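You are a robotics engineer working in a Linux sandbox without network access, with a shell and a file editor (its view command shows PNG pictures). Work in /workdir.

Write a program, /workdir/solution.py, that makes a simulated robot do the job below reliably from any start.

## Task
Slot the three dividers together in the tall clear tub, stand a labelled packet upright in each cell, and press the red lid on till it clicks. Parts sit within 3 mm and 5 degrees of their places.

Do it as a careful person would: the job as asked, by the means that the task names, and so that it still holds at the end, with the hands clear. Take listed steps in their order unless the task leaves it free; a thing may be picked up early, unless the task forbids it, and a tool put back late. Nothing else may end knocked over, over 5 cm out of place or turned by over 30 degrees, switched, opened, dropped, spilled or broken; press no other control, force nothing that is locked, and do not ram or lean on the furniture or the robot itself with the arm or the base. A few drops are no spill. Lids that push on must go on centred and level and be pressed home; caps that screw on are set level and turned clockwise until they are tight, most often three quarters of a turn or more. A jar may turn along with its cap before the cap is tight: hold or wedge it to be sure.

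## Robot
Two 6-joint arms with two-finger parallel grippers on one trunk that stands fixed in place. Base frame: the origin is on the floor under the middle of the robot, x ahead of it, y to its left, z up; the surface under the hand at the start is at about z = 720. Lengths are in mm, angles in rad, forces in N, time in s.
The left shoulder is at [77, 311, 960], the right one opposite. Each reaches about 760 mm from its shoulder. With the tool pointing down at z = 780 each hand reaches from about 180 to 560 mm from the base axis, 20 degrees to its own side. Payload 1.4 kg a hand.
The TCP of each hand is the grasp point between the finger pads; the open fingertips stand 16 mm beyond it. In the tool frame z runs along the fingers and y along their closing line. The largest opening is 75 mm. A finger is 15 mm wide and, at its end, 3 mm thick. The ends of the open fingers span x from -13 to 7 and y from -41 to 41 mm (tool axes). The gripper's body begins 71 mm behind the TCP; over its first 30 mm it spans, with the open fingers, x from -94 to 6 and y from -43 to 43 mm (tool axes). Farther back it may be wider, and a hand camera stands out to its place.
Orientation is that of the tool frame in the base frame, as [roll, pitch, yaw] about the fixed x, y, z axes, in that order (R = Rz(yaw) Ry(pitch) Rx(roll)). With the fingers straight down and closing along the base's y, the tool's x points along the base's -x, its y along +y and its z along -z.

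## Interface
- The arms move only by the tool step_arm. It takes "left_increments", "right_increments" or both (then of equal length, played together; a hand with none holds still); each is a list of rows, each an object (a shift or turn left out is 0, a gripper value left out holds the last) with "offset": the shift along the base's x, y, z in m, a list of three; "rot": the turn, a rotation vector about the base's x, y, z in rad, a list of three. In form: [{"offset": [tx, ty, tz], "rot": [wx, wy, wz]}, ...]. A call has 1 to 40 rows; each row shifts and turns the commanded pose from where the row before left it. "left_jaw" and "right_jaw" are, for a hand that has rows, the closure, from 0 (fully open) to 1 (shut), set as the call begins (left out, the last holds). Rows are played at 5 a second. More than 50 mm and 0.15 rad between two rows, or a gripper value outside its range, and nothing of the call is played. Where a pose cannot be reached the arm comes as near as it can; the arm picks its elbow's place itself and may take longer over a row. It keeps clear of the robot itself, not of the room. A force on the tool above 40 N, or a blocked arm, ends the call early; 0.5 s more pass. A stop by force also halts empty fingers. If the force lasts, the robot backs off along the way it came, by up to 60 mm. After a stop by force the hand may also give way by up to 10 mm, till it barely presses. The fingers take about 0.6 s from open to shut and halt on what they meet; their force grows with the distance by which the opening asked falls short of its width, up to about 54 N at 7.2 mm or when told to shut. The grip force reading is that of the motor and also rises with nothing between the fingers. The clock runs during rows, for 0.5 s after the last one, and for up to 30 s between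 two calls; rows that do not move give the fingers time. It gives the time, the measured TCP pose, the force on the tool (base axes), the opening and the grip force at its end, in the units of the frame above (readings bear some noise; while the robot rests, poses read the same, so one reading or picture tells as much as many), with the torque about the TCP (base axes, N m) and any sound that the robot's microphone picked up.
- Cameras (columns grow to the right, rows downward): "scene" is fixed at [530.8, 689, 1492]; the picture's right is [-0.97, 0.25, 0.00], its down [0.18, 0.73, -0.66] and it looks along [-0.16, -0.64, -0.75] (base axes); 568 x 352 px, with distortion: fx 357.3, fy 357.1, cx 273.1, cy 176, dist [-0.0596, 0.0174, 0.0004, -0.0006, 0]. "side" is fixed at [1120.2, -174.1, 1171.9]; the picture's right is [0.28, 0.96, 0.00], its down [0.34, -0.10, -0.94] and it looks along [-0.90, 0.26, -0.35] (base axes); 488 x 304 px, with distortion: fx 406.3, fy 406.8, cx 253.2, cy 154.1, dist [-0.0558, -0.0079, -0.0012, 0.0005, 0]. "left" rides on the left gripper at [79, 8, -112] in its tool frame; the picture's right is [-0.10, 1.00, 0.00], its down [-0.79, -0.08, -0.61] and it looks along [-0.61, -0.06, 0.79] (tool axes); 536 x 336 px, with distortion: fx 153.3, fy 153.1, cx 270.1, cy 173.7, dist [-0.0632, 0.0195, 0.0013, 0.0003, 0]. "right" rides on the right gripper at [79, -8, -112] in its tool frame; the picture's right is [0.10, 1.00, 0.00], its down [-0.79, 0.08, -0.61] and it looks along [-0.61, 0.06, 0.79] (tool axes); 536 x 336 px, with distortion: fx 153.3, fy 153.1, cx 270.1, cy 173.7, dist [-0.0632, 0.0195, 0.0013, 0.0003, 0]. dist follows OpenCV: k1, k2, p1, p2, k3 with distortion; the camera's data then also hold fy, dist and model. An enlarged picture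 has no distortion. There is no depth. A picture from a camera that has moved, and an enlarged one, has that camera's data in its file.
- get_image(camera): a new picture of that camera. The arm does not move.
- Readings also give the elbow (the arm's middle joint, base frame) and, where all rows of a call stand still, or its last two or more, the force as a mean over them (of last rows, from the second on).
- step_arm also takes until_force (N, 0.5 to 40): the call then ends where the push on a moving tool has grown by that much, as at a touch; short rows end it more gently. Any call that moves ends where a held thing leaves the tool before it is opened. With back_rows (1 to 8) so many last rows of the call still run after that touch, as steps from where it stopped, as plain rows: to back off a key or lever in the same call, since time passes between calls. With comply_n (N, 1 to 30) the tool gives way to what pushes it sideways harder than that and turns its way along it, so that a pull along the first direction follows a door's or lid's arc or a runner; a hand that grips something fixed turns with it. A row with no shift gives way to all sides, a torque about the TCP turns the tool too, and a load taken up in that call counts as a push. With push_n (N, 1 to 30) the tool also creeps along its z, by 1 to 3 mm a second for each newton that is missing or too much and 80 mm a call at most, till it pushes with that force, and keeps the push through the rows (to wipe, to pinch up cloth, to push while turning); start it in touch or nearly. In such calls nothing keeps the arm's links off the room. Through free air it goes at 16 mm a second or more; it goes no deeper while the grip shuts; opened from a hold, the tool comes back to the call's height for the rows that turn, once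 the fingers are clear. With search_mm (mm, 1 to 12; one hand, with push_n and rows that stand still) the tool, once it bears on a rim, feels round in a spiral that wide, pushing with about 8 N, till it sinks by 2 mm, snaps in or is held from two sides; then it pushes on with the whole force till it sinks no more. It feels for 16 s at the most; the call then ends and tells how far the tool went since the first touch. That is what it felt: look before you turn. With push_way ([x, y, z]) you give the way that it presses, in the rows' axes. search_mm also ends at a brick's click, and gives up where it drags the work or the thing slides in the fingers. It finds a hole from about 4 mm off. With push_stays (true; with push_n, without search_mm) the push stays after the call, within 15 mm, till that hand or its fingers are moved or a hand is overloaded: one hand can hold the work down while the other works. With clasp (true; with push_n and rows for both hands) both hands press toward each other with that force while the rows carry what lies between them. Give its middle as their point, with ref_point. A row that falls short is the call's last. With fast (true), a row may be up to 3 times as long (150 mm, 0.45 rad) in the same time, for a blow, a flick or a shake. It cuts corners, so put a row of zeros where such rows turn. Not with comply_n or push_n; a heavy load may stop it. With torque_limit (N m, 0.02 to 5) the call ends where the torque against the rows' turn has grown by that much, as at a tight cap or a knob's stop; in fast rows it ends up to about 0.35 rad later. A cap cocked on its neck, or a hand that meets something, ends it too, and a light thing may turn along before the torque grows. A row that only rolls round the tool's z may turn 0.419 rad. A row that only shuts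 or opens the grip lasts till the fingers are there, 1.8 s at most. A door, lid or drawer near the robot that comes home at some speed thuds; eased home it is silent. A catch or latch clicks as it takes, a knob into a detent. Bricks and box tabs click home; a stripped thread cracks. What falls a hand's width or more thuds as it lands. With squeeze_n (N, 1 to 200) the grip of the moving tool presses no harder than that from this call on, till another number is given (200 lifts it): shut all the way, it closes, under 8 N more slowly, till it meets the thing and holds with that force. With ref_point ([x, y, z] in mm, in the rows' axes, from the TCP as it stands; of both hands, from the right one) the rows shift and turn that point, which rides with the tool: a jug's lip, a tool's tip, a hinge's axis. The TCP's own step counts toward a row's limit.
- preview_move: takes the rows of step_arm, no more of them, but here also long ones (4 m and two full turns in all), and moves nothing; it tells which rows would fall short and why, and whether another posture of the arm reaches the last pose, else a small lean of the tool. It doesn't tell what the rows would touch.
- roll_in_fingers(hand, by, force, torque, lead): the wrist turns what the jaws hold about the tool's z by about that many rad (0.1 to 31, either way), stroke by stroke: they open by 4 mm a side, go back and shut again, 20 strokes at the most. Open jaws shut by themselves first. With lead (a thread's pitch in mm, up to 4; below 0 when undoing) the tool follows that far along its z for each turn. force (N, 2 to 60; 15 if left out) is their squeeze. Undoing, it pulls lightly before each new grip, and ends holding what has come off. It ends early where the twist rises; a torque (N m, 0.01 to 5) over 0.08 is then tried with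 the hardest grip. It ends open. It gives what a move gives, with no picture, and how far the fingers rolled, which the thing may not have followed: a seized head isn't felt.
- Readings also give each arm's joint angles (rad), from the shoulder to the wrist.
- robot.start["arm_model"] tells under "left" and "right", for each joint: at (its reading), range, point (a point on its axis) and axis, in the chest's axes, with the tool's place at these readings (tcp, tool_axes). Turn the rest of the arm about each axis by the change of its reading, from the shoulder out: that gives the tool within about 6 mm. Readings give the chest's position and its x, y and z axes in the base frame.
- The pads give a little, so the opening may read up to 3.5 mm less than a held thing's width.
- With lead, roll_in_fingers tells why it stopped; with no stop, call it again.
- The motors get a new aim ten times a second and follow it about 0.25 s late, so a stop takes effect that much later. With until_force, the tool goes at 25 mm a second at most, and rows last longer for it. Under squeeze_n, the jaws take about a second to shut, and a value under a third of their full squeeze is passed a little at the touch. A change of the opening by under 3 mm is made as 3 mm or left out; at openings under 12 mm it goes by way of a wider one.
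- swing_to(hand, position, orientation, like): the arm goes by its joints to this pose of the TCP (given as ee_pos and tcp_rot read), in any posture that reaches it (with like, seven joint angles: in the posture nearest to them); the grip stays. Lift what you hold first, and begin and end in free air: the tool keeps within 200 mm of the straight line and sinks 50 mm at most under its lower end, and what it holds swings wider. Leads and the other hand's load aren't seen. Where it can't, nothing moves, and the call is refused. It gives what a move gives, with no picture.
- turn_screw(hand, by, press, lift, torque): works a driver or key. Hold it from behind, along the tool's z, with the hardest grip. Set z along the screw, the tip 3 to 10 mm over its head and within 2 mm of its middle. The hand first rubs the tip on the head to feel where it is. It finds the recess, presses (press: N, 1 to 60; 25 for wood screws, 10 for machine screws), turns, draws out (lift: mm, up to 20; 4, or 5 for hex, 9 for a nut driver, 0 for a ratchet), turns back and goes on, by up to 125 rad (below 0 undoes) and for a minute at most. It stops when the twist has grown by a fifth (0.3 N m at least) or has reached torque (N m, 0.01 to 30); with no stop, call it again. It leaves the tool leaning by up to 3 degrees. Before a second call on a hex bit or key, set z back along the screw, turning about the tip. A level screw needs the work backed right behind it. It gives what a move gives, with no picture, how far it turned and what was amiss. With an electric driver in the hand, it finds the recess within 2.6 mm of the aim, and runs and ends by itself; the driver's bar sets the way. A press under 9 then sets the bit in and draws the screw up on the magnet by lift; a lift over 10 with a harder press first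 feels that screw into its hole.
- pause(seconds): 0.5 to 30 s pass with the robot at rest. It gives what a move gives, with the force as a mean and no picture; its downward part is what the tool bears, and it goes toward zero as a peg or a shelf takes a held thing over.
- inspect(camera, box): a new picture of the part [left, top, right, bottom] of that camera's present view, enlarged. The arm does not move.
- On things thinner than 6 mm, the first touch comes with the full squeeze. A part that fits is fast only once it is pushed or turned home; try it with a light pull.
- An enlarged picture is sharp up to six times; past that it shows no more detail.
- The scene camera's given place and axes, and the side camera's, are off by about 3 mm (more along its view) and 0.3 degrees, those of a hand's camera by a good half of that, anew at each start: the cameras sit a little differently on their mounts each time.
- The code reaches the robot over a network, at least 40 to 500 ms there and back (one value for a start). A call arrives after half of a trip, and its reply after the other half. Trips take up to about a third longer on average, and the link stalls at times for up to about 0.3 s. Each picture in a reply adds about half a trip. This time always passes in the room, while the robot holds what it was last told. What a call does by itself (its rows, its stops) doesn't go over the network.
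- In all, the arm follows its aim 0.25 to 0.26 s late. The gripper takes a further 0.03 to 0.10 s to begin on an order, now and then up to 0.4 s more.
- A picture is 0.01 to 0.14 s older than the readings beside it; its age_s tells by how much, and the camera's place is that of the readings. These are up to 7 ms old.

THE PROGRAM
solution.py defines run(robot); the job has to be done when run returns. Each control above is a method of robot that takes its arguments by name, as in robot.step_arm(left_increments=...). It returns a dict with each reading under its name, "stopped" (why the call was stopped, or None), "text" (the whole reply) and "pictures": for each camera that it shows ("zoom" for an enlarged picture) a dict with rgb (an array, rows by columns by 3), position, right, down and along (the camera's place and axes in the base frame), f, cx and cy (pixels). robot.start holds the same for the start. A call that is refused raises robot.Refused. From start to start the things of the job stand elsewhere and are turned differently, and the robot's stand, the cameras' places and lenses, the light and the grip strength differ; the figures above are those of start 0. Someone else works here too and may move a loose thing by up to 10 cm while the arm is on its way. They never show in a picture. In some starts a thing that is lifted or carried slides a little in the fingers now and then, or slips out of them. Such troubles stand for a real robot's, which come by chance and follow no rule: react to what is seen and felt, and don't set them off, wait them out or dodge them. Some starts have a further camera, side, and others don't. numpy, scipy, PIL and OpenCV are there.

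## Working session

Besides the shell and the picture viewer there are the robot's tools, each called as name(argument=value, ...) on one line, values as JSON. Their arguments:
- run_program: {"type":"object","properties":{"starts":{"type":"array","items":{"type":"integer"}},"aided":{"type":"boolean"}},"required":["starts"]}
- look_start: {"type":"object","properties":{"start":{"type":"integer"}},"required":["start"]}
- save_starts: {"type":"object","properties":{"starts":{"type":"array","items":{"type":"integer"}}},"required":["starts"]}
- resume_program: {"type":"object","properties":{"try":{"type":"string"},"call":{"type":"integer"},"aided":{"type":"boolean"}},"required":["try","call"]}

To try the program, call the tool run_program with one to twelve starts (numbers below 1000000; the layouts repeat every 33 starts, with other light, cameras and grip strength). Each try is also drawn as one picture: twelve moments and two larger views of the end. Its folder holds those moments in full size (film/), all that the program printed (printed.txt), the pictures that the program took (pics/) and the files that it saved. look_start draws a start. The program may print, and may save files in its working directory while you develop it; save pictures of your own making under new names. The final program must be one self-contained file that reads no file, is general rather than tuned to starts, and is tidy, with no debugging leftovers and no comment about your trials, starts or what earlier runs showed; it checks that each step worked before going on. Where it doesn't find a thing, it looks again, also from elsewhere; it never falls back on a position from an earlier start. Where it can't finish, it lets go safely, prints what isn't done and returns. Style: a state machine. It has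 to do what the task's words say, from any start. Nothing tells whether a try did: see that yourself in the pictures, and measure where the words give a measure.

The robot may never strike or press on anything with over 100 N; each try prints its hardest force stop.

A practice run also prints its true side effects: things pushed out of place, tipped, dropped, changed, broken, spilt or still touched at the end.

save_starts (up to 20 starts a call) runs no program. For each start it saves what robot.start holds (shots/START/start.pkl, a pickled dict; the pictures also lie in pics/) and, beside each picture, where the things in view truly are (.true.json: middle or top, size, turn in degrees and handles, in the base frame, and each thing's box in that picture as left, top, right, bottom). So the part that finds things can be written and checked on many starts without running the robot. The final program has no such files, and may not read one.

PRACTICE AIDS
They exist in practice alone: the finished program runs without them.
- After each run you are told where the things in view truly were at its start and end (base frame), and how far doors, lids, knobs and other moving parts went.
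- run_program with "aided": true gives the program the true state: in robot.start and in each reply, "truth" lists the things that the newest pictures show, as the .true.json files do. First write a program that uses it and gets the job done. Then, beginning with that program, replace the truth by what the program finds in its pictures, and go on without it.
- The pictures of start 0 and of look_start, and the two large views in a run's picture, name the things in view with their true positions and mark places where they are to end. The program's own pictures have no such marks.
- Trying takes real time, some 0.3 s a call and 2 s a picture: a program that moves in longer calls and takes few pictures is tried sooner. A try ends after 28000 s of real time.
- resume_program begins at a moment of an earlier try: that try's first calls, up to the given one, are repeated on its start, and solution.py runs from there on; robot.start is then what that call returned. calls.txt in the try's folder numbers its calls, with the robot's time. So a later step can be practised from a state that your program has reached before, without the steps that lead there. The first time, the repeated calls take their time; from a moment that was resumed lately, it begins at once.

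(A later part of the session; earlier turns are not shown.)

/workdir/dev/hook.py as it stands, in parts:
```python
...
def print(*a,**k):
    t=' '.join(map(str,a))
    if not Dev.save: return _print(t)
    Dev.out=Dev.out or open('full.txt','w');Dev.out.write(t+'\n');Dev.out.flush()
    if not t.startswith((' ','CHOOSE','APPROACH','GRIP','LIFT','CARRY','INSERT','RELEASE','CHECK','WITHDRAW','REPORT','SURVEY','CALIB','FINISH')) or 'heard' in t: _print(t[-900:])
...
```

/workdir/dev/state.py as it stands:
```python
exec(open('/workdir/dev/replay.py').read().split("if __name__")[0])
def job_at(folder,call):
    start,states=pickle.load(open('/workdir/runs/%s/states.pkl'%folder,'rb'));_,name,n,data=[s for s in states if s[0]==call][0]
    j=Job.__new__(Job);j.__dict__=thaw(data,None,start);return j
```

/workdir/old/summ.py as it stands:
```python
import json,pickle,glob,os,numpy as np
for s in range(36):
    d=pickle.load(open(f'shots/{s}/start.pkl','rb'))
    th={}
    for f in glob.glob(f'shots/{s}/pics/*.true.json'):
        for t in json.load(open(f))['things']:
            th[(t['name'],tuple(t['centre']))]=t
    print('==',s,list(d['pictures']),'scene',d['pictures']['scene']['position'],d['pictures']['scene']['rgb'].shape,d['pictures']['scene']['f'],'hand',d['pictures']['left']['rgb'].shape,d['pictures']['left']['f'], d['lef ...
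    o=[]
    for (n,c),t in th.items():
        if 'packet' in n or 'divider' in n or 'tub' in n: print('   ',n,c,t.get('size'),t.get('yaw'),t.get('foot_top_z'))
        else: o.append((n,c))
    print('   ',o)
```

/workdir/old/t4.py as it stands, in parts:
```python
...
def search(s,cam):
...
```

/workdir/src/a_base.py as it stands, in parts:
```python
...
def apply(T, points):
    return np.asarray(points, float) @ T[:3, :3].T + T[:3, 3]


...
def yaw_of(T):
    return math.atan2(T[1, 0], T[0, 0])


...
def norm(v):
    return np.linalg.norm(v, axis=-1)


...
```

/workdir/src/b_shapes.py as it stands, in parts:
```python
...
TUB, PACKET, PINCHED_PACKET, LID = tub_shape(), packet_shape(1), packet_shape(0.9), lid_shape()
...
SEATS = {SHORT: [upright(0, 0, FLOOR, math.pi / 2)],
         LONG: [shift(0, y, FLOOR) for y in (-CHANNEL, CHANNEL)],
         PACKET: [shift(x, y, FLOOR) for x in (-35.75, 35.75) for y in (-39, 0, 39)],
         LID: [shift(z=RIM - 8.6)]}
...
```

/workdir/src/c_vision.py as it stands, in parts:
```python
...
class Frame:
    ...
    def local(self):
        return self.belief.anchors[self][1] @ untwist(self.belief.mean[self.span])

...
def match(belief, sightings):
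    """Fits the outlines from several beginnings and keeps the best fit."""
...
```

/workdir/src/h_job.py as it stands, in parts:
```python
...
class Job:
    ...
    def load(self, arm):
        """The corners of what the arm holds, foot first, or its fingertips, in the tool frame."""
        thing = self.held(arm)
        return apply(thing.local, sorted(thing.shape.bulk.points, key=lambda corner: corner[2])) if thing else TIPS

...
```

View /workdir/v.png

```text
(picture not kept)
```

```bash
cd /workdir && cat > t5.py <<'E'
import re,glob,sys,numpy as np
np.set_printoptions(precision=1,suppress=True)
E=[]
for d in sorted(sum([glob.glob('runs/%s*'%a) for a in sys.argv[1:]],[])):
    t=open(d+'/full.txt').read();o=''
    for m in re.finditer(r'CHECK.*\n.*packet ([\d.]+) \((.*?)\) err \[(.*?)\].*tub.* err \[(.*?)\]',t):
        e=np.array(m[3].split(),float)-np.array(m[4].split(),float);E.append(e);o+=' %s'%e[:2]
    print(d[5:],o)
E=np.array(E);print(E.mean(0),E.std(0).round(2).tolist())
E
python3 t5.py 016; python3 - <<'E'
import pickle,numpy as np
log=pickle.load(open('/workdir/runs/016_start8/log.pkl','rb'));last=None
for i,e in enumerate(log):
    if e[0]=='inspect' and i>len(log)-130:
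        T=e[2].get('truth') or []
        tub=[t for t in T if t['name']=='tall clear tub'];P=[t for t in T if 'packet' in t['name']]
        if tub and len(P)==6:
            s=(tub[0]['centre'][:2],tub[0].get('yaw'),[(np.subtract(p['centre'],tub[0]['centre'])[:2]).astype(int).tolist() for p in P])
            if s!=last: print(i,*s)
            last=s
E
grep -n -E '^(PRESS|RELEASE|APPROACH)' runs/016_start8/full.txt | tail -4
```

```text
016_start0  [0.5 0.4] [0.4 0.1] [0.2 0.1] [0.4 0.5] [0.4 0.2] [0.4 0.8]
016_start1  [-0.4  0.5] [0.1 0.2] [-0.7  0.6] [ 0.3 -0.5] [-0.8 -0.1] [ 0.3 -0.2]
016_start10  [ 0.  -1.3] [ 0.  -1.9] [-0.6 -0.5] [-0.3 -1. ] [-0.4 -0.8] [-0.9  0.8]
016_start5  [ 0.4 -0.1] [ 0.6 -0.5] [0.6 0.2] [ 0.3 -0.1] [ 0.  -0.1] [0.5 0. ]
016_start6  [-0.7 -0.2] [-0.1 -0.2] [-0.6 -0.1] [-0.5  0.2] [-0.6  0.6] [ 0.1 -0.1]
016_start7  [0.5 0. ] [-0.5 -0.9] [ 0.1 -0.8] [0.2 0.1] [ 0.  -0.9] [-0.6 -1.2]
016_start8  [-0.5 -1. ] [-0.1 -0.3] [-0.5 -0.9] [ 0.1 -0.8] [-0.2 -1.2] [ 0.3 -0.8]
016_start9  [ 0.3 -0.5] [ 0.3 -0.4] [-0.8  0. ] [0.3 0.7] [-0.8  0.4] [-0.6  0.5]
[-0.1 -0.2  0.5] [0.45, 0.61, 0.35]
503 [521.0, -94.0] -98.0 [[-33, 41], [44, 31], [6, 37], [-2, -34], [35, -39], [-42, -29]]
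523 [524.0, -97.0] -99.0 [[-32, 41], [44, 30], [6, 36], [-3, -35], [34, -41], [-43, -28]]
525 [524.0, -97.0] -99.0 [[-32, 41], [44, 30], [6, 36], [-3, -35], [34, -41], [-43, -29]]
531 [520.0, -107.0] -94.0 [[-35, 42], [41, 35], [3, 39], [-1, -33], [37, -36], [-40, -29]]
539 [521.0, -108.0] -94.0 [[-35, 43], [41, 35], [3, 39], [-1, -32], [37, -36], [-41, -29]]
549 [521.0, -108.0] -95.0 [[-34, 42], [42, 35], [4, 39], [-1, -33], [37, -37], [-40, -29]]
574 [521.0, -108.0] -95.0 [[-34, 42], [42, 34], [4, 39], [-1, -33], [37, -37], [-40, -29]]
590 [521.0, -109.0] -95.0 [[-34, 43], [42, 35], [4, 40], [-1, -32], [37, -36], [-40, -28]]
592 [521.0, -108.0] -95.0 [[-34, 42], [42, 34], [4, 39], [-1, -33], [37, -37], [-40, -29]]
594 [521.0, -108.0] -95.0 [[-34, 42], [42, 35], [4, 39], [-1, -33], [37, -37], [-40, -29]]
608 [522.0, -108.0] -95.0 [[-35, 43], [41, 35], [3, 39], [-1, -32], [36, -37], [-41, -28]]
610 [522.0, -108.0] -95.0 [[-35, 43], [41, 35], [3, 39], [-1, -32], [36, -36], [-41, -28]]
614 [522.0, -108.0] -95.0 [[-35, 43], [41, 35], [4, 39], [-1, -32], [36, -36], [-41, -28]]
628 [522.0, -108.0] -95.0 [[-35, 43], [41, 35], [3, 39], [-1, -32], [36, -37], [-41, -28]]
309:RELEASE c551 873s
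313:APPROACH c557 883s lid right cost 0.1 at [445.  61.] grasp [ 0.  0. 33.] tilt 20 to [ 0.  0. 91.]
343:RELEASE c610 968s
348:PRESS c616 974s
```

run_program(starts=[47,80,52,89,34,35,36,40,43,44], aided=true)

```text
start 47: the program ran to its end; ended at 834 s after 603 calls; force stops 0; side effects: none; picture: runs/024_start47/film.png
truly, at the start (base frame, mm): tall clear tub middle [528.0, -144.0, 770.0], turned -100.0 degrees; short divider middle [523.0, 37.0, 766.0], turned 22.0 degrees; long divider middle [513.0, 63.0, 766.0], turned 22.0 degrees; long divider middle [533.0, 11.0, 766.0], turned 22.0 degrees; yellow label packet middle [410.0, -144.0, 764.0], turned 64.0 degrees; yellow label packet middle [396.0, 11.0, 764.0], turned -124.0 degrees; yellow label packet middle [565.0, -298.0, 764.0], turned -48.0 degrees; yellow label packet middle [456.0, -368.0, 764.0], turned -79.0 degrees; yellow label packet middle [399.0, -371.0, 764.0], turned -96.0 degrees; yellow label packet middle [441.0, -290.0, 764.0], turned 49.0 degrees; red tub lid middle [568.0, 249.0, 736.0], turned -106.0 degrees; divider rest middle [523.0, 37.0, 734.0], turned -68.0 degrees; flour scoop middle [700.0, -280.0, 736.0], turned -86.0 degrees
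truly, at the end (base frame, mm): tall clear tub middle [525.0, -143.0, 770.0], turned -100.0 degrees; short divider middle [525.0, -142.0, 756.0], turned -10.0 degrees; long divider middle [544.0, -145.0, 756.0], turned 80.0 degrees; long divider middle [505.0, -139.0, 756.0], turned 80.0 degrees; yellow label packet middle [481.0, -171.0, 768.0], turned 80.0 degrees; yellow label packet middle [569.0, -115.0, 768.0], turned -99.0 degrees; yellow label packet middle [530.0, -110.0, 768.0], turned 81.0 degrees; yellow label packet middle [519.0, -177.0, 768.0], turned 80.0 degrees; yellow label packet middle [493.0, -103.0, 768.0], turned 82.0 degrees; yellow label packet middle [558.0, -185.0, 768.0], turned 81.0 degrees; red tub lid middle [525.0, -143.0, 827.0], turned -100.0 degrees
truly, parts that move: kitchen scale tare button slides from 0 (shut) to 2 (open) mm: -0 at the start, -0 to -0 on the way, -0 at the end
PRESS c586 841s
   TEXT 594 heard: snap
Done: three dividers and six packets are in the tub, and the lid has clicked home.
END c603 865s

start 80: the program ran to its end; ended at 1019 s after 623 calls; force stops 0; side effects: none; picture: runs/024_start80/film.png
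truly, at the start (base frame, mm): tall clear tub middle [528.0, -144.0, 770.0], turned -100.0 degrees; short divider middle [523.0, 37.0, 766.0], turned 22.0 degrees; long divider middle [513.0, 63.0, 766.0], turned 22.0 degrees; long divider middle [533.0, 11.0, 766.0], turned 22.0 degrees; yellow label packet middle [410.0, -144.0, 764.0], turned 64.0 degrees; yellow label packet middle [396.0, 11.0, 764.0], turned -124.0 degrees; yellow label packet middle [565.0, -298.0, 764.0], turned -48.0 degrees; yellow label packet middle [456.0, -368.0, 764.0], turned -79.0 degrees; yellow label packet middle [399.0, -371.0, 764.0], turned -96.0 degrees; yellow label packet middle [441.0, -290.0, 764.0], turned 49.0 degrees; red tub lid middle [568.0, 249.0, 736.0], turned -106.0 degrees; divider rest middle [523.0, 37.0, 734.0], turned -68.0 degrees; flour scoop middle [700.0, -280.0, 736.0], turned -86.0 degrees
truly, at the end (base frame, mm): tall clear tub middle [521.0, -143.0, 770.0], turned -100.0 degrees; short divider middle [522.0, -142.0, 756.0], turned -10.0 degrees; long divider middle [540.0, -146.0, 756.0], turned 80.0 degrees; long divider middle [502.0, -139.0, 756.0], turned 80.0 degrees; yellow label packet middle [478.0, -170.0, 768.0], turned 80.0 degrees; yellow label packet middle [514.0, -176.0, 768.0], turned -100.0 degrees; yellow label packet middle [529.0, -108.0, 768.0], turned 80.0 degrees; yellow label packet middle [565.0, -117.0, 768.0], turned 82.0 degrees; yellow label packet middle [489.0, -101.0, 768.0], turned 80.0 degrees; yellow label packet middle [553.0, -185.0, 768.0], turned 80.0 degrees; red tub lid middle [521.0, -143.0, 827.0], turned -100.0 degrees
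truly, parts that move: kitchen scale tare button slides from 0 (shut) to 2 (open) mm: -0 at the start, -0 to -0 on the way, -0 at the end
PRESS c606 956s
   TEXT 614 heard: snap
Done: three dividers and six packets are in the tub, and the lid has clicked home.
END c623 979s

start 52: the program ran to its end; ended at 900 s after 678 calls; force stops 0; side effects: none; picture: runs/024_start52/film.png
truly, at the start (base frame, mm): tall clear tub middle [516.0, -189.0, 770.0], turned 103.0 degrees; short divider middle [509.0, -38.0, 766.0], turned 3.0 degrees; long divider middle [507.0, -10.0, 766.0], turned 3.0 degrees; long divider middle [510.0, -66.0, 766.0], turned 3.0 degrees; yellow label packet middle [373.0, -293.0, 764.0], turned 5.0 degrees; yellow label packet middle [390.0, -154.0, 764.0], turned -21.0 degrees; yellow label packet middle [433.0, -357.0, 764.0], turned -173.0 degrees; yellow label packet middle [403.0, -431.0, 764.0], turned -65.0 degrees; yellow label packet middle [573.0, -359.0, 764.0], turned 94.0 degrees; yellow label packet middle [521.0, -347.0, 764.0], turned -69.0 degrees; red tub lid middle [514.0, 118.0, 737.0], turned -71.0 degrees; flour scoop middle [650.0, -330.0, 736.0], turned -86.0 degrees
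truly, at the end (base frame, mm): tall clear tub middle [515.0, -188.0, 770.0], turned 104.0 degrees; short divider middle [515.0, -188.0, 756.0], turned 14.0 degrees; long divider middle [496.0, -194.0, 756.0], turned 104.0 degrees; long divider middle [533.0, -183.0, 756.0], turned 104.0 degrees; yellow label packet middle [563.0, -212.0, 768.0], turned 104.0 degrees; yellow label packet middle [522.0, -225.0, 768.0], turned -76.0 degrees; yellow label packet middle [486.0, -234.0, 768.0], turned 104.0 degrees; yellow label packet middle [469.0, -164.0, 768.0], turned 104.0 degrees; yellow label packet middle [544.0, -147.0, 768.0], turned -76.0 degrees; yellow label packet middle [507.0, -156.0, 768.0], turned 104.0 degrees; red tub lid middle [515.0, -188.0, 827.0], turned 104.0 degrees
truly, parts that move: kitchen scale tare button slides from 0 (shut) to 2 (open) mm: -0 at the start, -0 to -0 on the way, -0 at the end
PRESS c660 918s
   TEXT 669 heard: snap
Done: three dividers and six packets are in the tub, and the lid has clicked home.
END c678 945s

start 89: the program ran to its end; ended at 807 s after 614 calls; force stops 0; side effects: none; picture: runs/024_start89/film.png
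truly, at the start (base frame, mm): tall clear tub middle [515.0, -189.0, 770.0], turned -99.0 degrees; short divider middle [476.0, -49.0, 766.0], turned -3.0 degrees; long divider middle [478.0, -21.0, 766.0], turned -3.0 degrees; long divider middle [475.0, -77.0, 766.0], turned -3.0 degrees; yellow label packet middle [396.0, -315.0, 764.0], turned -28.0 degrees; yellow label packet middle [414.0, -414.0, 764.0], turned -135.0 degrees; yellow label packet middle [396.0, -150.0, 764.0], turned 159.0 degrees; yellow label packet middle [495.0, -409.0, 764.0], turned 47.0 degrees; yellow label packet middle [606.0, -417.0, 764.0], turned 92.0 degrees; yellow label packet middle [597.0, -333.0, 764.0], turned -8.0 degrees; red tub lid middle [556.0, 141.0, 737.0], turned 144.0 degrees
truly, at the end (base frame, mm): tall clear tub middle [509.0, -248.0, 770.0], turned -98.0 degrees; short divider middle [509.0, -248.0, 756.0], turned -8.0 degrees; long divider middle [527.0, -250.0, 756.0], turned 82.0 degrees; long divider middle [489.0, -244.0, 756.0], turned 82.0 degrees; yellow label packet middle [503.0, -284.0, 768.0], turned 82.0 degrees; yellow label packet middle [476.0, -206.0, 768.0], turned -98.0 degrees; yellow label packet middle [464.0, -278.0, 768.0], turned -99.0 degrees; yellow label packet middle [514.0, -213.0, 768.0], turned 82.0 degrees; yellow label packet middle [542.0, -290.0, 768.0], turned -97.0 degrees; yellow label packet middle [553.0, -219.0, 768.0], turned 82.0 degrees; red tub lid middle [509.0, -248.0, 827.0], turned -98.0 degrees
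truly, parts that move: kitchen scale tare button slides from 0 (shut) to 2 (open) mm: -0 at the start, -0 to -0 on the way, -0 at the end
PRESS c598 835s
   TEXT 606 heard: snap
Done: three dividers and six packets are in the tub, and the lid has clicked home.
END c614 855s

start 34: the program ran to its end; ended at 812 s after 531 calls; force stops 0; side effects: none; picture: runs/024_start34/film.png
truly, at the start (base frame, mm): tall clear tub middle [318.0, -206.0, 770.0], turned -67.0 degrees; short divider middle [371.0, -33.0, 766.0], turned -7.0 degrees; long divider middle [374.0, -5.0, 766.0], turned -7.0 degrees; long divider middle [368.0, -61.0, 766.0], turned -7.0 degrees; yellow label packet middle [363.0, -406.0, 764.0], turned -73.0 degrees; yellow label packet middle [519.0, -166.0, 764.0], turned -91.0 degrees; yellow label packet middle [424.0, -361.0, 764.0], turned -109.0 degrees; yellow label packet middle [261.0, -371.0, 764.0], turned 74.0 degrees; yellow label packet middle [438.0, -264.0, 764.0], turned -83.0 degrees; yellow label packet middle [469.0, -447.0, 764.0], turned 136.0 degrees; red tub lid middle [402.0, 136.0, 736.0], turned -122.0 degrees; divider rest middle [371.0, -33.0, 734.0], turned -97.0 degrees; small zip bag middle [530.0, 42.0, 722.0]; small zip bag middle [532.0, -68.0, 722.0]; small zip bag middle [535.0, 152.0, 722.0]; flour scoop middle [550.0, -330.0, 736.0], turned -86.0 degrees
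truly, at the end (base frame, mm): tall clear tub middle [318.0, -205.0, 770.0], turned -67.0 degrees; short divider middle [318.0, -205.0, 756.0], turned 23.0 degrees; long divider middle [335.0, -197.0, 756.0], turned -67.0 degrees; long divider middle [299.0, -212.0, 756.0], turned -67.0 degrees; yellow label packet middle [332.0, -237.0, 768.0], turned -67.0 degrees; yellow label packet middle [305.0, -172.0, 768.0], turned -67.0 degrees; yellow label packet middle [267.0, -187.0, 768.0], turned 114.0 degrees; yellow label packet middle [296.0, -254.0, 768.0], turned 113.0 degrees; yellow label packet middle [339.0, -157.0, 768.0], turned 114.0 degrees; yellow label packet middle [368.0, -222.0, 768.0], turned -66.0 degrees; red tub lid middle [318.0, -205.0, 827.0], turned 113.0 degrees; flour scoop middle [550.0, -330.0, 736.0], turned -86.0 degrees; clear tub middle [601.0, 439.0, 747.0], turned -90.0 degrees; small zip bag middle [535.0, 152.0, 722.0]; divider rest middle [371.0, -34.0, 734.0], turned -96.0 degrees
truly, parts that move: kitchen scale tare button slides from 0 (shut) to 2 (open) mm: -0 at the start, -0 to -0 on the way, -0 at the end
PRESS c514 802s
   TEXT 522 heard: snap
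Done: three dividers and six packets are in the tub, and the lid has clicked home.
END c531 827s

start 35: the program ran to its end; ended at 908 s after 587 calls; force stops 0; side effects: none; picture: runs/024_start35/film.png
truly, at the start (base frame, mm): tall clear tub middle [432.0, -92.0, 770.0], turned -88.0 degrees; short divider middle [414.0, 60.0, 766.0], turned -14.0 degrees; long divider middle [420.0, 87.0, 766.0], turned -14.0 degrees; long divider middle [407.0, 32.0, 766.0], turned -14.0 degrees; yellow label packet middle [305.0, -34.0, 764.0], turned 117.0 degrees; yellow label packet middle [434.0, -366.0, 764.0], turned 8.0 degrees; yellow label packet middle [319.0, -218.0, 764.0], turned -42.0 degrees; yellow label packet middle [515.0, -333.0, 764.0], turned 41.0 degrees; yellow label packet middle [593.0, -60.0, 764.0], turned -168.0 degrees; yellow label packet middle [410.0, -274.0, 764.0], turned 86.0 degrees; red tub lid middle [421.0, 322.0, 736.0], turned 169.0 degrees; divider rest middle [414.0, 60.0, 734.0], turned -104.0 degrees; small zip bag middle [580.0, 142.0, 722.0]; small zip bag middle [582.0, 32.0, 722.0]; small zip bag middle [585.0, 252.0, 722.0]; torn zip bag middle [676.0, 142.0, 722.0]
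truly, at the end (base frame, mm): tall clear tub middle [435.0, -91.0, 770.0], turned -88.0 degrees; short divider middle [435.0, -90.0, 756.0], turned 2.0 degrees; long divider middle [415.0, -91.0, 756.0], turned -88.0 degrees; long divider middle [454.0, -90.0, 756.0], turned 92.0 degrees; yellow label packet middle [395.0, -53.0, 768.0], turned 92.0 degrees; yellow label packet middle [436.0, -128.0, 768.0], turned 93.0 degrees; yellow label packet middle [397.0, -125.0, 768.0], turned 92.0 degrees; yellow label packet middle [472.0, -54.0, 768.0], turned 92.0 degrees; yellow label packet middle [434.0, -56.0, 768.0], turned -87.0 degrees; yellow label packet middle [475.0, -124.0, 768.0], turned 92.0 degrees; red tub lid middle [435.0, -91.0, 827.0], turned 92.0 degrees; small zip bag middle [585.0, 252.0, 722.0]; divider rest middle [414.0, 60.0, 734.0], turned -104.0 degrees; flour scoop middle [600.0, -230.0, 736.0], turned -86.0 degrees
truly, parts that move: kitchen scale tare button slides from 0 (shut) to 2 (open) mm: -0 at the start, -0 to -0 on the way, -0 at the end
PRESS c567 890s
   TEXT 579 heard: snap
Done: three dividers and six packets are in the tub, and the lid has clicked home.
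END c587 921s

start 36: the program ran to its end; ended at 918 s after 562 calls; force stops 0; side effects: none; picture: runs/024_start36/film.png
truly, at the start (base frame, mm): tall clear tub middle [426.0, -84.0, 770.0], turned -75.0 degrees; short divider middle [400.0, 58.0, 766.0], turned 0.0 degrees; long divider middle [400.0, 86.0, 766.0], turned 0.0 degrees; long divider middle [401.0, 30.0, 766.0], turned 0.0 degrees; yellow label packet middle [338.0, -213.0, 764.0], turned 151.0 degrees; yellow label packet middle [324.0, -282.0, 764.0], turned 38.0 degrees; yellow label packet middle [399.0, -279.0, 764.0], turned -88.0 degrees; yellow label packet middle [510.0, -226.0, 764.0], turned 55.0 degrees; yellow label packet middle [408.0, -359.0, 764.0], turned -170.0 degrees; yellow label packet middle [296.0, -110.0, 764.0], turned 37.0 degrees; red tub lid middle [403.0, 269.0, 736.0], turned 33.0 degrees; divider rest middle [400.0, 58.0, 734.0], turned -90.0 degrees; small zip bag middle [582.0, 32.0, 722.0]; small zip bag middle [580.0, 142.0, 722.0]; flour scoop middle [600.0, -230.0, 736.0], turned -86.0 degrees; small zip bag middle [585.0, 252.0, 722.0]
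truly, at the end (base frame, mm): tall clear tub middle [425.0, -83.0, 770.0], turned -75.0 degrees; short divider middle [425.0, -82.0, 756.0], turned 15.0 degrees; long divider middle [406.0, -87.0, 756.0], turned 105.0 degrees; long divider middle [443.0, -77.0, 756.0], turned 105.0 degrees; yellow label packet middle [379.0, -59.0, 768.0], turned -74.0 degrees; yellow label packet middle [473.0, -106.0, 768.0], turned 105.0 degrees; yellow label packet middle [415.0, -47.0, 768.0], turned -75.0 degrees; yellow label packet middle [453.0, -36.0, 768.0], turned 106.0 degrees; yellow label packet middle [398.0, -127.0, 768.0], turned -76.0 degrees; yellow label packet middle [435.0, -116.0, 768.0], turned 105.0 degrees; red tub lid middle [425.0, -83.0, 827.0], turned -75.0 degrees; divider rest middle [400.0, 57.0, 734.0], turned -90.0 degrees; small zip bag middle [585.0, 252.0, 722.0]; flour scoop middle [600.0, -230.0, 736.0], turned -86.0 degrees
truly, parts that move: kitchen scale tare button slides from 0 (shut) to 2 (open) mm: -0 at the start, -0 to -0 on the way, -0 at the end
PRESS c543 898s
   TEXT 554 heard: snap
Done: three dividers and six packets are in the tub, and the lid has clicked home.
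END c562 928s

start 40: the program ran to its end; ended at 902 s after 589 calls; force stops 0; side effects: none; picture: runs/024_start40/film.png
truly, at the start (base frame, mm): tall clear tub middle [401.0, -151.0, 770.0], turned 75.0 degrees; short divider middle [441.0, 13.0, 766.0], turned 1.0 degrees; long divider middle [441.0, 41.0, 766.0], turned 1.0 degrees; long divider middle [442.0, -15.0, 766.0], turned 1.0 degrees; yellow label packet middle [360.0, -356.0, 764.0], turned -96.0 degrees; yellow label packet middle [307.0, -299.0, 764.0], turned -70.0 degrees; yellow label packet middle [527.0, -80.0, 764.0], turned 50.0 degrees; yellow label packet middle [483.0, -353.0, 764.0], turned 107.0 degrees; yellow label packet middle [499.0, -280.0, 764.0], turned 179.0 degrees; yellow label packet middle [515.0, -189.0, 764.0], turned -107.0 degrees; red tub lid middle [490.0, 238.0, 736.0], turned 64.0 degrees; clear tub middle [651.0, 489.0, 747.0], turned -90.0 degrees; small zip bag middle [596.0, 197.0, 722.0]
truly, at the end (base frame, mm): tall clear tub middle [401.0, -150.0, 770.0], turned 76.0 degrees; short divider middle [401.0, -150.0, 756.0], turned -14.0 degrees; long divider middle [383.0, -145.0, 756.0], turned 76.0 degrees; long divider middle [421.0, -154.0, 756.0], turned 76.0 degrees; yellow label packet middle [371.0, -109.0, 768.0], turned -104.0 degrees; yellow label packet middle [354.0, -173.0, 768.0], turned 76.0 degrees; yellow label packet middle [409.0, -116.0, 768.0], turned 76.0 degrees; yellow label packet middle [447.0, -125.0, 768.0], turned -103.0 degrees; yellow label packet middle [430.0, -195.0, 768.0], turned -104.0 degrees; yellow label packet middle [392.0, -184.0, 768.0], turned -104.0 degrees; red tub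 lid middle [401.0, -150.0, 827.0], turned -104.0 degrees; flour scoop middle [600.0, -280.0, 736.0], turned -86.0 degrees
truly, parts that move: kitchen scale tare button slides from 0 (shut) to 2 (open) mm: -0 at the start, -0 to -0 on the way, -0 at the end
PRESS c570 884s
   TEXT 581 heard: snap
Done: three dividers and six packets are in the tub, and the lid has clicked home.
END c589 915s

start 43: the program ran to its end; ended at 821 s after 572 calls; force stops 0; side effects: none; picture: runs/024_start43/film.png
truly, at the start (base frame, mm): tall clear tub middle [410.0, 3.0, 770.0], turned -84.0 degrees; short divider middle [451.0, 158.0, 766.0], turned -1.0 degrees; long divider middle [452.0, 186.0, 766.0], turned -1.0 degrees; long divider middle [450.0, 130.0, 766.0], turned -1.0 degrees; yellow label packet middle [333.0, 161.0, 764.0], turned 14.0 degrees; yellow label packet middle [430.0, -189.0, 764.0], turned 57.0 degrees; yellow label packet middle [357.0, -179.0, 764.0], turned -168.0 degrees; yellow label packet middle [319.0, -294.0, 764.0], turned -159.0 degrees; yellow label packet middle [596.0, 2.0, 764.0], turned 64.0 degrees; yellow label packet middle [303.0, -108.0, 764.0], turned 121.0 degrees; red tub lid middle [524.0, 306.0, 738.0], turned -82.0 degrees; divider rest middle [451.0, 158.0, 734.0], turned -91.0 degrees; small zip bag middle [562.0, 176.0, 722.0]; small zip bag middle [594.0, 301.0, 722.0]; small zip bag middle [580.0, 79.0, 722.0]
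truly, at the end (base frame, mm): tall clear tub middle [406.0, 6.0, 770.0], turned -84.0 degrees; short divider middle [406.0, 6.0, 756.0], turned 6.0 degrees; long divider middle [386.0, 3.0, 756.0], turned -84.0 degrees; long divider middle [425.0, 7.0, 756.0], turned -84.0 degrees; yellow label packet middle [363.0, 39.0, 768.0], turned -83.0 degrees; yellow label packet middle [409.0, -29.0, 768.0], turned 97.0 degrees; yellow label packet middle [371.0, -35.0, 768.0], turned -84.0 degrees; yellow label packet middle [448.0, -25.0, 768.0], turned -84.0 degrees; yellow label packet middle [402.0, 40.0, 768.0], turned 97.0 degrees; yellow label packet middle [442.0, 46.0, 768.0], turned 96.0 degrees; red tub lid middle [406.0, 6.0, 827.0], turned 96.0 degrees; divider rest middle [451.0, 158.0, 734.0], turned -91.0 degrees; small zip bag middle [594.0, 301.0, 722.0]; small zip bag middle [562.0, 176.0, 722.0]
truly, parts that move: kitchen scale tare button slides from 0 (shut) to 2 (open) mm: -0 at the start, -0 to -0 on the way, -0 at the end
PRESS c555 839s
   TEXT 563 heard: snap
Done: three dividers and six packets are in the tub, and the lid has clicked home.
END c572 863s

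start 44: the program ran to its end; ended at 784 s after 593 calls; force stops 0; side effects: none; picture: runs/024_start44/film.png
truly, at the start (base frame, mm): tall clear tub middle [466.0, -37.0, 770.0], turned -110.0 degrees; short divider middle [437.0, 122.0, 766.0], turned 0.0 degrees; long divider middle [437.0, 150.0, 766.0], turned 0.0 degrees; long divider middle [437.0, 94.0, 766.0], turned 0.0 degrees; yellow label packet middle [315.0, -131.0, 764.0], turned -153.0 degrees; yellow label packet middle [322.0, 19.0, 764.0], turned 149.0 degrees; yellow label packet middle [329.0, -309.0, 764.0], turned 127.0 degrees; yellow label packet middle [429.0, -267.0, 764.0], turned 61.0 degrees; yellow label packet middle [472.0, -192.0, 764.0], turned -155.0 degrees; yellow label packet middle [338.0, -230.0, 764.0], turned -166.0 degrees; red tub lid middle [403.0, 365.0, 736.0], turned -132.0 degrees; small zip bag middle [585.0, 302.0, 722.0]; divider rest middle [437.0, 122.0, 734.0], turned -90.0 degrees
truly, at the end (base frame, mm): tall clear tub middle [463.0, -37.0, 770.0], turned -110.0 degrees; short divider middle [463.0, -37.0, 756.0], turned -20.0 degrees; long divider middle [444.0, -30.0, 756.0], turned -110.0 degrees; long divider middle [482.0, -43.0, 756.0], turned 70.0 degrees; yellow label packet middle [438.0, 8.0, 768.0], turned -110.0 degrees; yellow label packet middle [475.0, -5.0, 768.0], turned -110.0 degrees; yellow label packet middle [413.0, -59.0, 768.0], turned -110.0 degrees; yellow label packet middle [511.0, -17.0, 768.0], turned 70.0 degrees; yellow label packet middle [487.0, -86.0, 768.0], turned -109.0 degrees; yellow label packet middle [450.0, -72.0, 768.0], turned -110.0 degrees; red tub lid middle [463.0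, -37.0, 827.0], turned 70.0 degrees; divider rest middle [437.0, 122.0, 734.0], turned -90.0 degrees; small zip bag middle [585.0, 302.0, 722.0]
truly, parts that move: kitchen scale tare button slides from 0 (shut) to 2 (open) mm: -0 at the start, -0 to -0 on the way, -0 at the end
PRESS c572 799s
   TEXT 584 heard: snap
Done: three dividers and six packets are in the tub, and the lid has clicked home.
END c593 832s
```

```bash
cd /workdir && python3 truth.py 024; python3 summ.py 024; python3 t5.py 024 | tail -1; cat > t6.py <<'E'
"""tub motion and mean packet shift in the tub per phase (aided)"""
import sys,glob,pickle,re,numpy as np,math
for d in sorted(sum([glob.glob('runs/%s*'%a) for a in sys.argv[1:]],[])):
    log=pickle.load(open(d+'/log.pkl','rb'));t=open(d+'/full.txt').read()
    marks=[(int(m[1]),m[2][:2]) for m in re.finditer(r'APPROACH c(\d+) \d+s (\w+)',t)]+[(int(m[1]),'PR') for m in re.finditer(r'PRESS c(\d+)',t)]+[(len(log)-1,'end')]
    def at(i):
        while True:
            T=log[i][2].get('truth') or [];tub=[u for u in T if u['name']=='tall clear tub']
            if tub:
                a=math.radians(tub[0].get('yaw',0));R=np.array([[math.cos(a),math.sin(a)],[-math.sin(a),math.cos(a)]]);c=np.array(tub[0]['centre'][:2])
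                P=[R@(np.array(u['centre'][:2])-c) for u in T if 'packet' in u['name']];P=[p for p in P if np.hypot(*p)<70]
                return c,np.array(P)
            i-=1
    S=[at(i) for i,_ in marks];o=''
    for (i,n),a,b in zip(marks,S,S[1:]):
        o+=' %s%.0f'%(n,np.hypot(*(b[0]-a[0])))
        if len(a[1])==len(b[1])==6: o+='(%.1f)'%np.hypot(*(b[1]-a[1]).mean(0))
    print(d[5:],o)
E
python3 t6.py 024
```

```text
024_start34  0.8 1.4 0.7 1.1 0.6 0.7
024_start35  3.3<<yellow label packet [ 3.2 -0.5] dz 0.0 tilt 0>> 1.7 2.7 0.7 1.2 1.0
024_start36  1.5 1.5 1.0 1.8 1.6 1.3
024_start40  3.5<<yellow label packet [-3.5  0.4] dz 0.0 tilt 0>> 2.2 1.4 1.0 1.2 0.9
024_start43  1.9 1.1 1.0 0.9 1.2 1.4
024_start44  2.2 1.8 2.2 1.0 2.3 1.8
024_start47  0.8 1.1 3.0<<yellow label packet [-2.9 -0.5] dz 0.0 tilt 0>> 0.7 2.6 1.2
024_start52  2.2 2.6 1.7 1.3 2.9<<yellow label packet [-2.8 -0.7] dz 0.0 tilt 0>> 2.6
024_start80  1.8 2.1 1.7 2.9<<yellow label packet [-2.9 -0.3] dz 0.0 tilt 0>> 0.4 0.6
024_start89  1.2 1.3 1.1 0.9 1.6 1.6
60 mean [-0.31  0.1 ] std [1.5  0.79]
024_start34  Shr@65:0.3 Lor@111:0.3S3/1 Lor@160:0.4 Par@207:0.8 Par@251:1.6 Par@298:0.6 Par@341:1.5 Par@385:0.3 Par@428:0.4 Lir@471:0.6 | settle 13 0 ['Done']
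024_start35  Shr@66:0.6 Lor@115:0.1S3/2 Lol@166:0.3 Par@220:2.1S0/8 Par@273:1.4 Par@319:1.1S0/5 Par@370:0.4 Par@416:1.5 Par@470:1.0 Lil@521:0.4 | settle 52 0 ['Done']
024_start36  Shr@65:0.7 Lor@113:0.4 Lor@168:0.5 Par@220:0.5 Par@269:0.7 Par@315:0.9 Par@363:0.5 Par@408:0.4 Par@455:0.9 Lil@499:0.3 | settle 40 1 ['Done']
024_start40  Shr@88:0.5 Lor@137:0.5 Lor@186:0.5 Par@240:0.7 Par@289:1.4 Par@335:0.9 Par@386:2.0 Par@430:1.8S3/3 Par@481:0.6 Lil@523:0.8 | settle 34 0 ['Done']
024_start43  Shl@66:0.1 Lol@120:0.5 Lol@170:0.5S3/2 Par@224:0.7 Par@271:0.7 Pal@319:1.7M1 Pal@369:1.0 Par@421:0.5 Par@467:0.7S0/4 Lil@512:0.3 | settle 39 1 ['Done']
024_start44  Shl@67:0.1 Lor@112:0.2 Lol@164:0.3 Par@222:1.2S3/2 Par@267:1.2 Par@312:1.6 Par@362:1.3 Par@405:1.5 Par@453:1.3 Lil@498:0.1I2B1 | settle 33 1 ['Done']
024_start47  Shr@65:0.8 Lor@112:0.2 Lor@163:0.5 Par@211:0.6 Par@260:0.4 Par@304:1.3 Par@349:2.0 Par@393:1.2 Par@449:1.3 Lil@496:2.1 Lir@538:0.4 | settle 33 1 ['Done']
024_start52  Shr@65:0.6 Lor@113:0.5S3/1 Lor@163:0.6S3/2 Par@220:0.5 Par@265:0.7 Par@313:1.6 Par@379:1.2 Par@432:1.6 Par@508:2.2 Lil@565:1.1 Lir@606:0.2 | settle 88 7 ['Done']
024_start80  Shr@65:0.8 Lor@118:0.2 Lor@175:0.0 Par@225:1.2 Par@273:0.6 Par@319:1.2 Par@374:1.3 Par@420:0.8S1/6 Par@469:2.1S3/1 Lil@519:2.4 Lir@558:0.4 | settle 52 0 ['Done']
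024_start89  Shr@65:--M1F2 Shr@79:0.3 Lor@126:0.2S4/3 Lor@177:0.4 Par@228:1.2 Par@272:0.9 Par@317:1.1 Par@362:0.9 Par@411:0.2 Par@462:0.4 Lil@509:0.1 Lir@549:0.1 | settle 41 1 ['Done']
[ 0.1 -0.2  0.3] [0.39, 0.7, 0.13]
024_start34  sh0 lo1 lo1 pa0 pa0 pa0 pa0 pa0 pa0 li0(0.0) PR1(1.0)
024_start35  sh1 lo4 lo1 pa0 pa0 pa0 pa0 pa0 pa0 li1(1.0) PR0(0.0)
024_start36  sh1 lo1 lo0 pa0 pa0 pa0 pa0 pa0 pa0 li0(0.2) PR0(0.5)
024_start40  sh1 lo1 lo1 pa0 pa0 pa0 pa0 pa0 pa0 li0(0.4) PR0(0.6)
024_start43  sh2 lo1 lo2 pa0 pa0 pa0 pa0 pa0 pa0 li0(0.2) PR0(0.2)
024_start44  sh1 lo2 lo0 pa0 pa0 pa0 pa0 pa0 pa0 li1(0.9) PR0(0.0)
024_start47  sh2 lo1 lo1 pa0 pa0 pa0 pa0 pa0 pa0 li0(0.0) li1(0.8) PR1(0.8)
024_start52  sh1 lo1 lo1 pa0 pa0 pa0 pa0 pa0 pa0 li0(0.0) li1(0.7) PR0(0.3)
024_start80  sh3 lo1 lo4 pa0 pa0 pa1 pa0 pa0 pa0 li0(0.0) li1(1.0) PR0(0.2)
024_start89  sh60 sh1 lo0 lo1 pa0 pa0 pa0 pa0 pa0 pa0 li0(0.0) li0(0.0) PR0(0.5)
```

```bash
cd /workdir && cat > t7.py <<'E'
"""true world moves of seated packets and tub, by call"""
import sys,glob,pickle,re,numpy as np,math
for d in sorted(sum([glob.glob('runs/%s*'%a) for a in sys.argv[1:]],[])):
    log=pickle.load(open(d+'/log.pkl','rb'));t=open(d+'/full.txt').read()
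    st=[(int(m[2]),m[1][:4]) for m in re.finditer(r'\n([A-Z_]+) c(\d+)',t)]
    first=int(re.search(r'APPROACH c(\d+) \d+s packet',t)[1]);last={};print(d)
    for i,e in enumerate(log):
        T=e[2].get('truth') or [];tub=[u for u in T if u['name']=='tall clear tub']
        if i<first or not tub: continue
        a=math.radians(tub[0].get('yaw',0));R=np.array([[math.cos(a),math.sin(a)],[-math.sin(a),math.cos(a)]]);c=np.array(tub[0]['centre'][:2]);now={'tub':(*c,tub[0].get('yaw'))}
        for u in T:
            p=R@(np.array(u['centre'][:2])-c)
            if 'packet' in u['name'] and np.hypot(*p)<70 and u['centre'][2]<769: now['%+d%+d'%(np.sign(p[0]),round(p[1]/39))]=tuple(u['centre'][:2])
        ch={k:np.subtract(v,last[k]).astype(int).tolist() for k,v in now.items() if k in last and v!=last[k]};new=[k for k in now if k not in last]
        if ch or new: print('  ',i,[n for c0,n in st if c0<i][-1],'new',*new,*['%s%s'%x for x in ch.items()])
        last.update(now)
E
python3 t7.py 024_start40 024_start35 024_start47
```

```text
runs/024_start35
   220 CHEC new tub
   268 WITH new +1+0
   311 INSE new +1-1
   365 WITH new -1-1
   411 WITH new +1+1
   465 WITH new -1+1
   516 WITH new -1+0
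   558 INSE new tub[0, -1, 0]
runs/024_start40
   240 CHEC new tub
   284 WITH new -1+0
   330 WITH new +1+0
   381 WITH new -1-1
   425 WITH new -1+1
   476 WITH new +1+1
   518 WITH new +1-1
   561 INSE new -1+1[0, 1] +1+0[-1, 0] -1-1[-1, -1]
   563 INSE new -1+1[0, -1]
   581 PRES new +1+1[0, -1] +1+0[1, 0] -1-1[1, 0] -1+0[0, -1]
   582 WITH new +1+1[1, 0]
runs/024_start47
   211 CHEC new tub
   255 WITH new +1+0
   299 WITH new +1-1
   344 WITH new -1-1
   388 WITH new -1+0
   444 WITH new +1+1
   491 WITH new -1+1
   577 INSE new -1+1[1, 0] -1+0[1, 0]
   579 INSE new +1+1[1, 0]
   581 WITH new tub[0, 1, 0] +1-1[0, 1] -1+1[-1, 0] -1+0[-1, 0] +1+1[-1, 0]
   594 PRES new tub[0, -1, 0] +1-1[0, -1]
```

```bash
cd /workdir && cat > t8.py <<'E'
import re,glob,sys,numpy as np
np.set_printoptions(precision=2,suppress=True,linewidth=150)
A=[]
for d in sorted(sum([glob.glob('runs/%s*'%a) for a in sys.argv[1:]],[])):
    t=open(d+'/full.txt').read()
    for blk in re.split(r'\n(?=APPROACH)',t)[1:]:
        m=re.match(r'APPROACH c(\d+) \d+s packet.* tilt (\d+) to \[.* 4\.\]',blk)
        if not m or 'CHECK' not in blk: continue
        a,b=blk.split('RELEASE')[:2]
        f=lambda s:np.array(re.findall(r'misfit \[(.*?)\]',s)[-1].split(),float)
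        A.append(np.r_[f(a),f(b)])
A=np.array(A);print(len(A));print('before std',A[:,:6].std(0),'z mean',A[:,5].mean());print('after std',A[:,6:].std(0));print('change std',(A[:,6:]-A[:,:6]).std(0))
for k in 9,10:
    X=A[:,:6];c=np.linalg.lstsq(X,A[:,k],rcond=None)[0];print(k,c,(A[:,k]-X@c).std())
ch=np.hypot(*(A[:,9:11]-A[:,3:5]).T)
for lo,hi in(-3,.5),(.5,1.5),(1.5,2.5),(2.5,3.5),(3.5,9):
    s=(A[:,5]>lo)&(A[:,5]<=hi);print(lo,hi,s.sum(),(A[s,9:11]-A[s,3:5]).std(0),A[s,3:5].std(0))
print(np.percentile(np.hypot(*A[:,9:11].T),[50,75,90,95,100]))
E
python3 t8.py 021 023 024
```

```text
194
before std [0.23 0.32 0.15 0.65 0.57 0.74] z mean 1.4788659793814432
after std [0.26 0.29 0.33 0.9  0.63 0.11]
change std [0.31 0.39 0.3  0.66 0.42 0.74]
9 [ 0.16  0.39  0.22  1.04 -0.12 -0.  ] 0.6498568964418171
10 [-0.33  0.06 -0.09  0.06  0.88 -0.03] 0.4030580468579573
-3 0.5 11 [0.32 0.34] [0.59 0.48]
0.5 1.5 100 [0.61 0.44] [0.63 0.58]
1.5 2.5 70 [0.73 0.4 ] [0.7  0.53]
2.5 3.5 12 [0.74 0.42] [0.64 0.59]
3.5 9 1 [0. 0.] [0. 0.]
[0.92 1.3  1.61 1.87 2.72]
```

```bash
cd /workdir && cat > t9.py <<'E'
"""per packet: estimate at check, truth before lid, truth at end (tub frame)"""
import sys,glob,pickle,re,numpy as np,math
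exec(open('dev/state.py').read())
np.set_printoptions(precision=1,suppress=True,linewidth=150)
A=[]
for d in sorted(sum([glob.glob('runs/%s*'%a) for a in sys.argv[1:]],[])):
    log=pickle.load(open(d+'/log.pkl','rb'));t=open(d+'/full.txt').read()
    i0=int(re.search(r'APPROACH c(\d+) \d+s lid',t)[1]);ip=int(re.search(r'PRESS c(\d+)',t)[1]);w=job_at(d[5:],i0).world
    def at(i):
        while not log[i][0]=='inspect': i-=1
        T={}
        while log[i][0]=='inspect':
            T.update({(u['name'],tuple(u['centre'])):u for u in log[i][2].get('truth') or []});i-=1
        T=list(T.values());tub=[u for u in T if u['name']=='tall clear tub'][0]
        F=[u for u in T if u['name'] in('tall clear tub','short divider','long divider')]
        c=np.mean([u['centre'][:2] for u in F+[tub]],0);a=yaw_of(w.tub.T);R=np.array([[math.cos(a),math.sin(a)],[-math.sin(a),math.cos(a)]])
        P=np.array([R@(np.array(u['centre'][:2])-c) for u in T if 'packet' in u['name']])
        return np.array([P[norm(P-p.local[:2,3]).argmin()] for p in w.packets])
    seat=np.array([SEATS[PACKET][p.seat][:2,3] for p in w.packets]);est=np.array([apply(p.local,(0,0,44))[:2] for p in w.packets])
    a,b,c=at(i0),at(ip),at(len(log)-1);A.append(np.c_[est-seat,a-est,b-a,c-b,a-seat,c-seat])
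    print(d[5:],'x: est',(est-seat)[:,0],'bias',(a-est)[:,0],'lid',(b-a)[:,0],'press',(c-b)[:,0])
A=np.concatenate(A);A=A[np.abs(A).max(1)<10];print(np.sqrt((A**2).mean(0)).round(2).reshape(-1,2).tolist())
E
python3 t9.py 024
```

```text
024_start34 x: est [ 0.2  0.3 -1.4 -0.4  0.3 -1.2] bias [-0.6 -1.1 -0.3  0.1 -0.5 -0.7] lid [0.1 0.1 0.1 0.1 0.1 0.1] press [0.8 1.2 0.3 0.3 0.3 1.2]
024_start35 x: est [-0.2 -1.6 -2.3 -1.4  1.7  1.6] bias [ 0.6  0.6  0.1 -0.4  0.3  0.9] lid [0.6 0.6 0.6 0.6 0.6 0.6] press [0. 0. 0. 0. 0. 0.]
024_start36 x: est [ 0.   0.8  0.4 -0.2  0.5 -0.7] bias [ 0.3  0.8  0.5  0.1  0.4 -0.1] lid [ 0.   0.  -0.3  0.   0.   0. ] press [-0.2 -0.2  0.1  0.1  0.1 -0.2]
024_start40 x: est [-1.4  0.5 -0.8 -0.9  1.9 -2.5] bias [ 0.4  0.9  0.7  0.3  0.  -0.2] lid [-0.2  0.  -1.2  0.   0.   0. ] press [ 0.1 -1.1  0.1 -0.1 -0.1 -0.8]
024_start43 x: est [ 1.7 -0.6 -0.1  0.1 -0.7 -0.1] bias [-0.6 -0.5  0.5  0.9 -0.1  0.8] lid [ 1.  -0.   0.1 -0.  -0.  -0. ] press [ 0.   0.  -0.1  0.   0.   0. ]
024_start44 x: est [-1.5 -1.5 -1.7 -1.4 -1.5 -0.7] bias [-1.6 -0.8 -1.2 -1.  -0.4 -0.8] lid [ 0.9  0.6  0.6  0.6 -0.4  0.9] press [0. 0. 0. 0. 0. 0.]
024_start47 x: est [-0.7  0.5  0.2 -1.6 -2.6 -1.5] bias [ 0.4  0.6  0.3  0.7  0.  -0.4] lid [-0.8 -0.8  0.2 -0.8 -0.8 -0.8] press [ 0.4  0.4 -0.6  0.4  0.4  0.4]
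024_start52 x: est [ 0.7 -0.8 -1.6 -0.7 -2.2 -1. ] bias [-0.3 -0.8 -0.6 -0.6 -1.2 -0.8] lid [ 0.5 -0.2 -0.2 -0.2  0.5  0.5] press [ 0.   0.  -0.2 -0.2  0.   0. ]
024_start80 x: est [-0.7  0.7  0.3 -0.9 -2.6 -1.1] bias [-0.   0.8  0.9  0.3 -0.5  0.7] lid [-0.1 -0.1 -0.1 -0.1 -0.1 -0.1] press [0.2 0.2 0.2 0.4 0.2 0.2]
024_start89 x: est [-0.3 -0.8  0.7 -1.1 -0.3 -0.8] bias [-0.8  0.2 -0.2  0.1 -0.6 -0.2] lid [-0. -0. -0. -0. -0. -0.] press [-0.1 -0.1  0.1 -0.1  0.1  0.1]
[[1.19, 0.62], [0.63, 0.4], [0.44, 0.42], [0.35, 0.42], [1.54, 0.75], [1.51, 0.77]]
```

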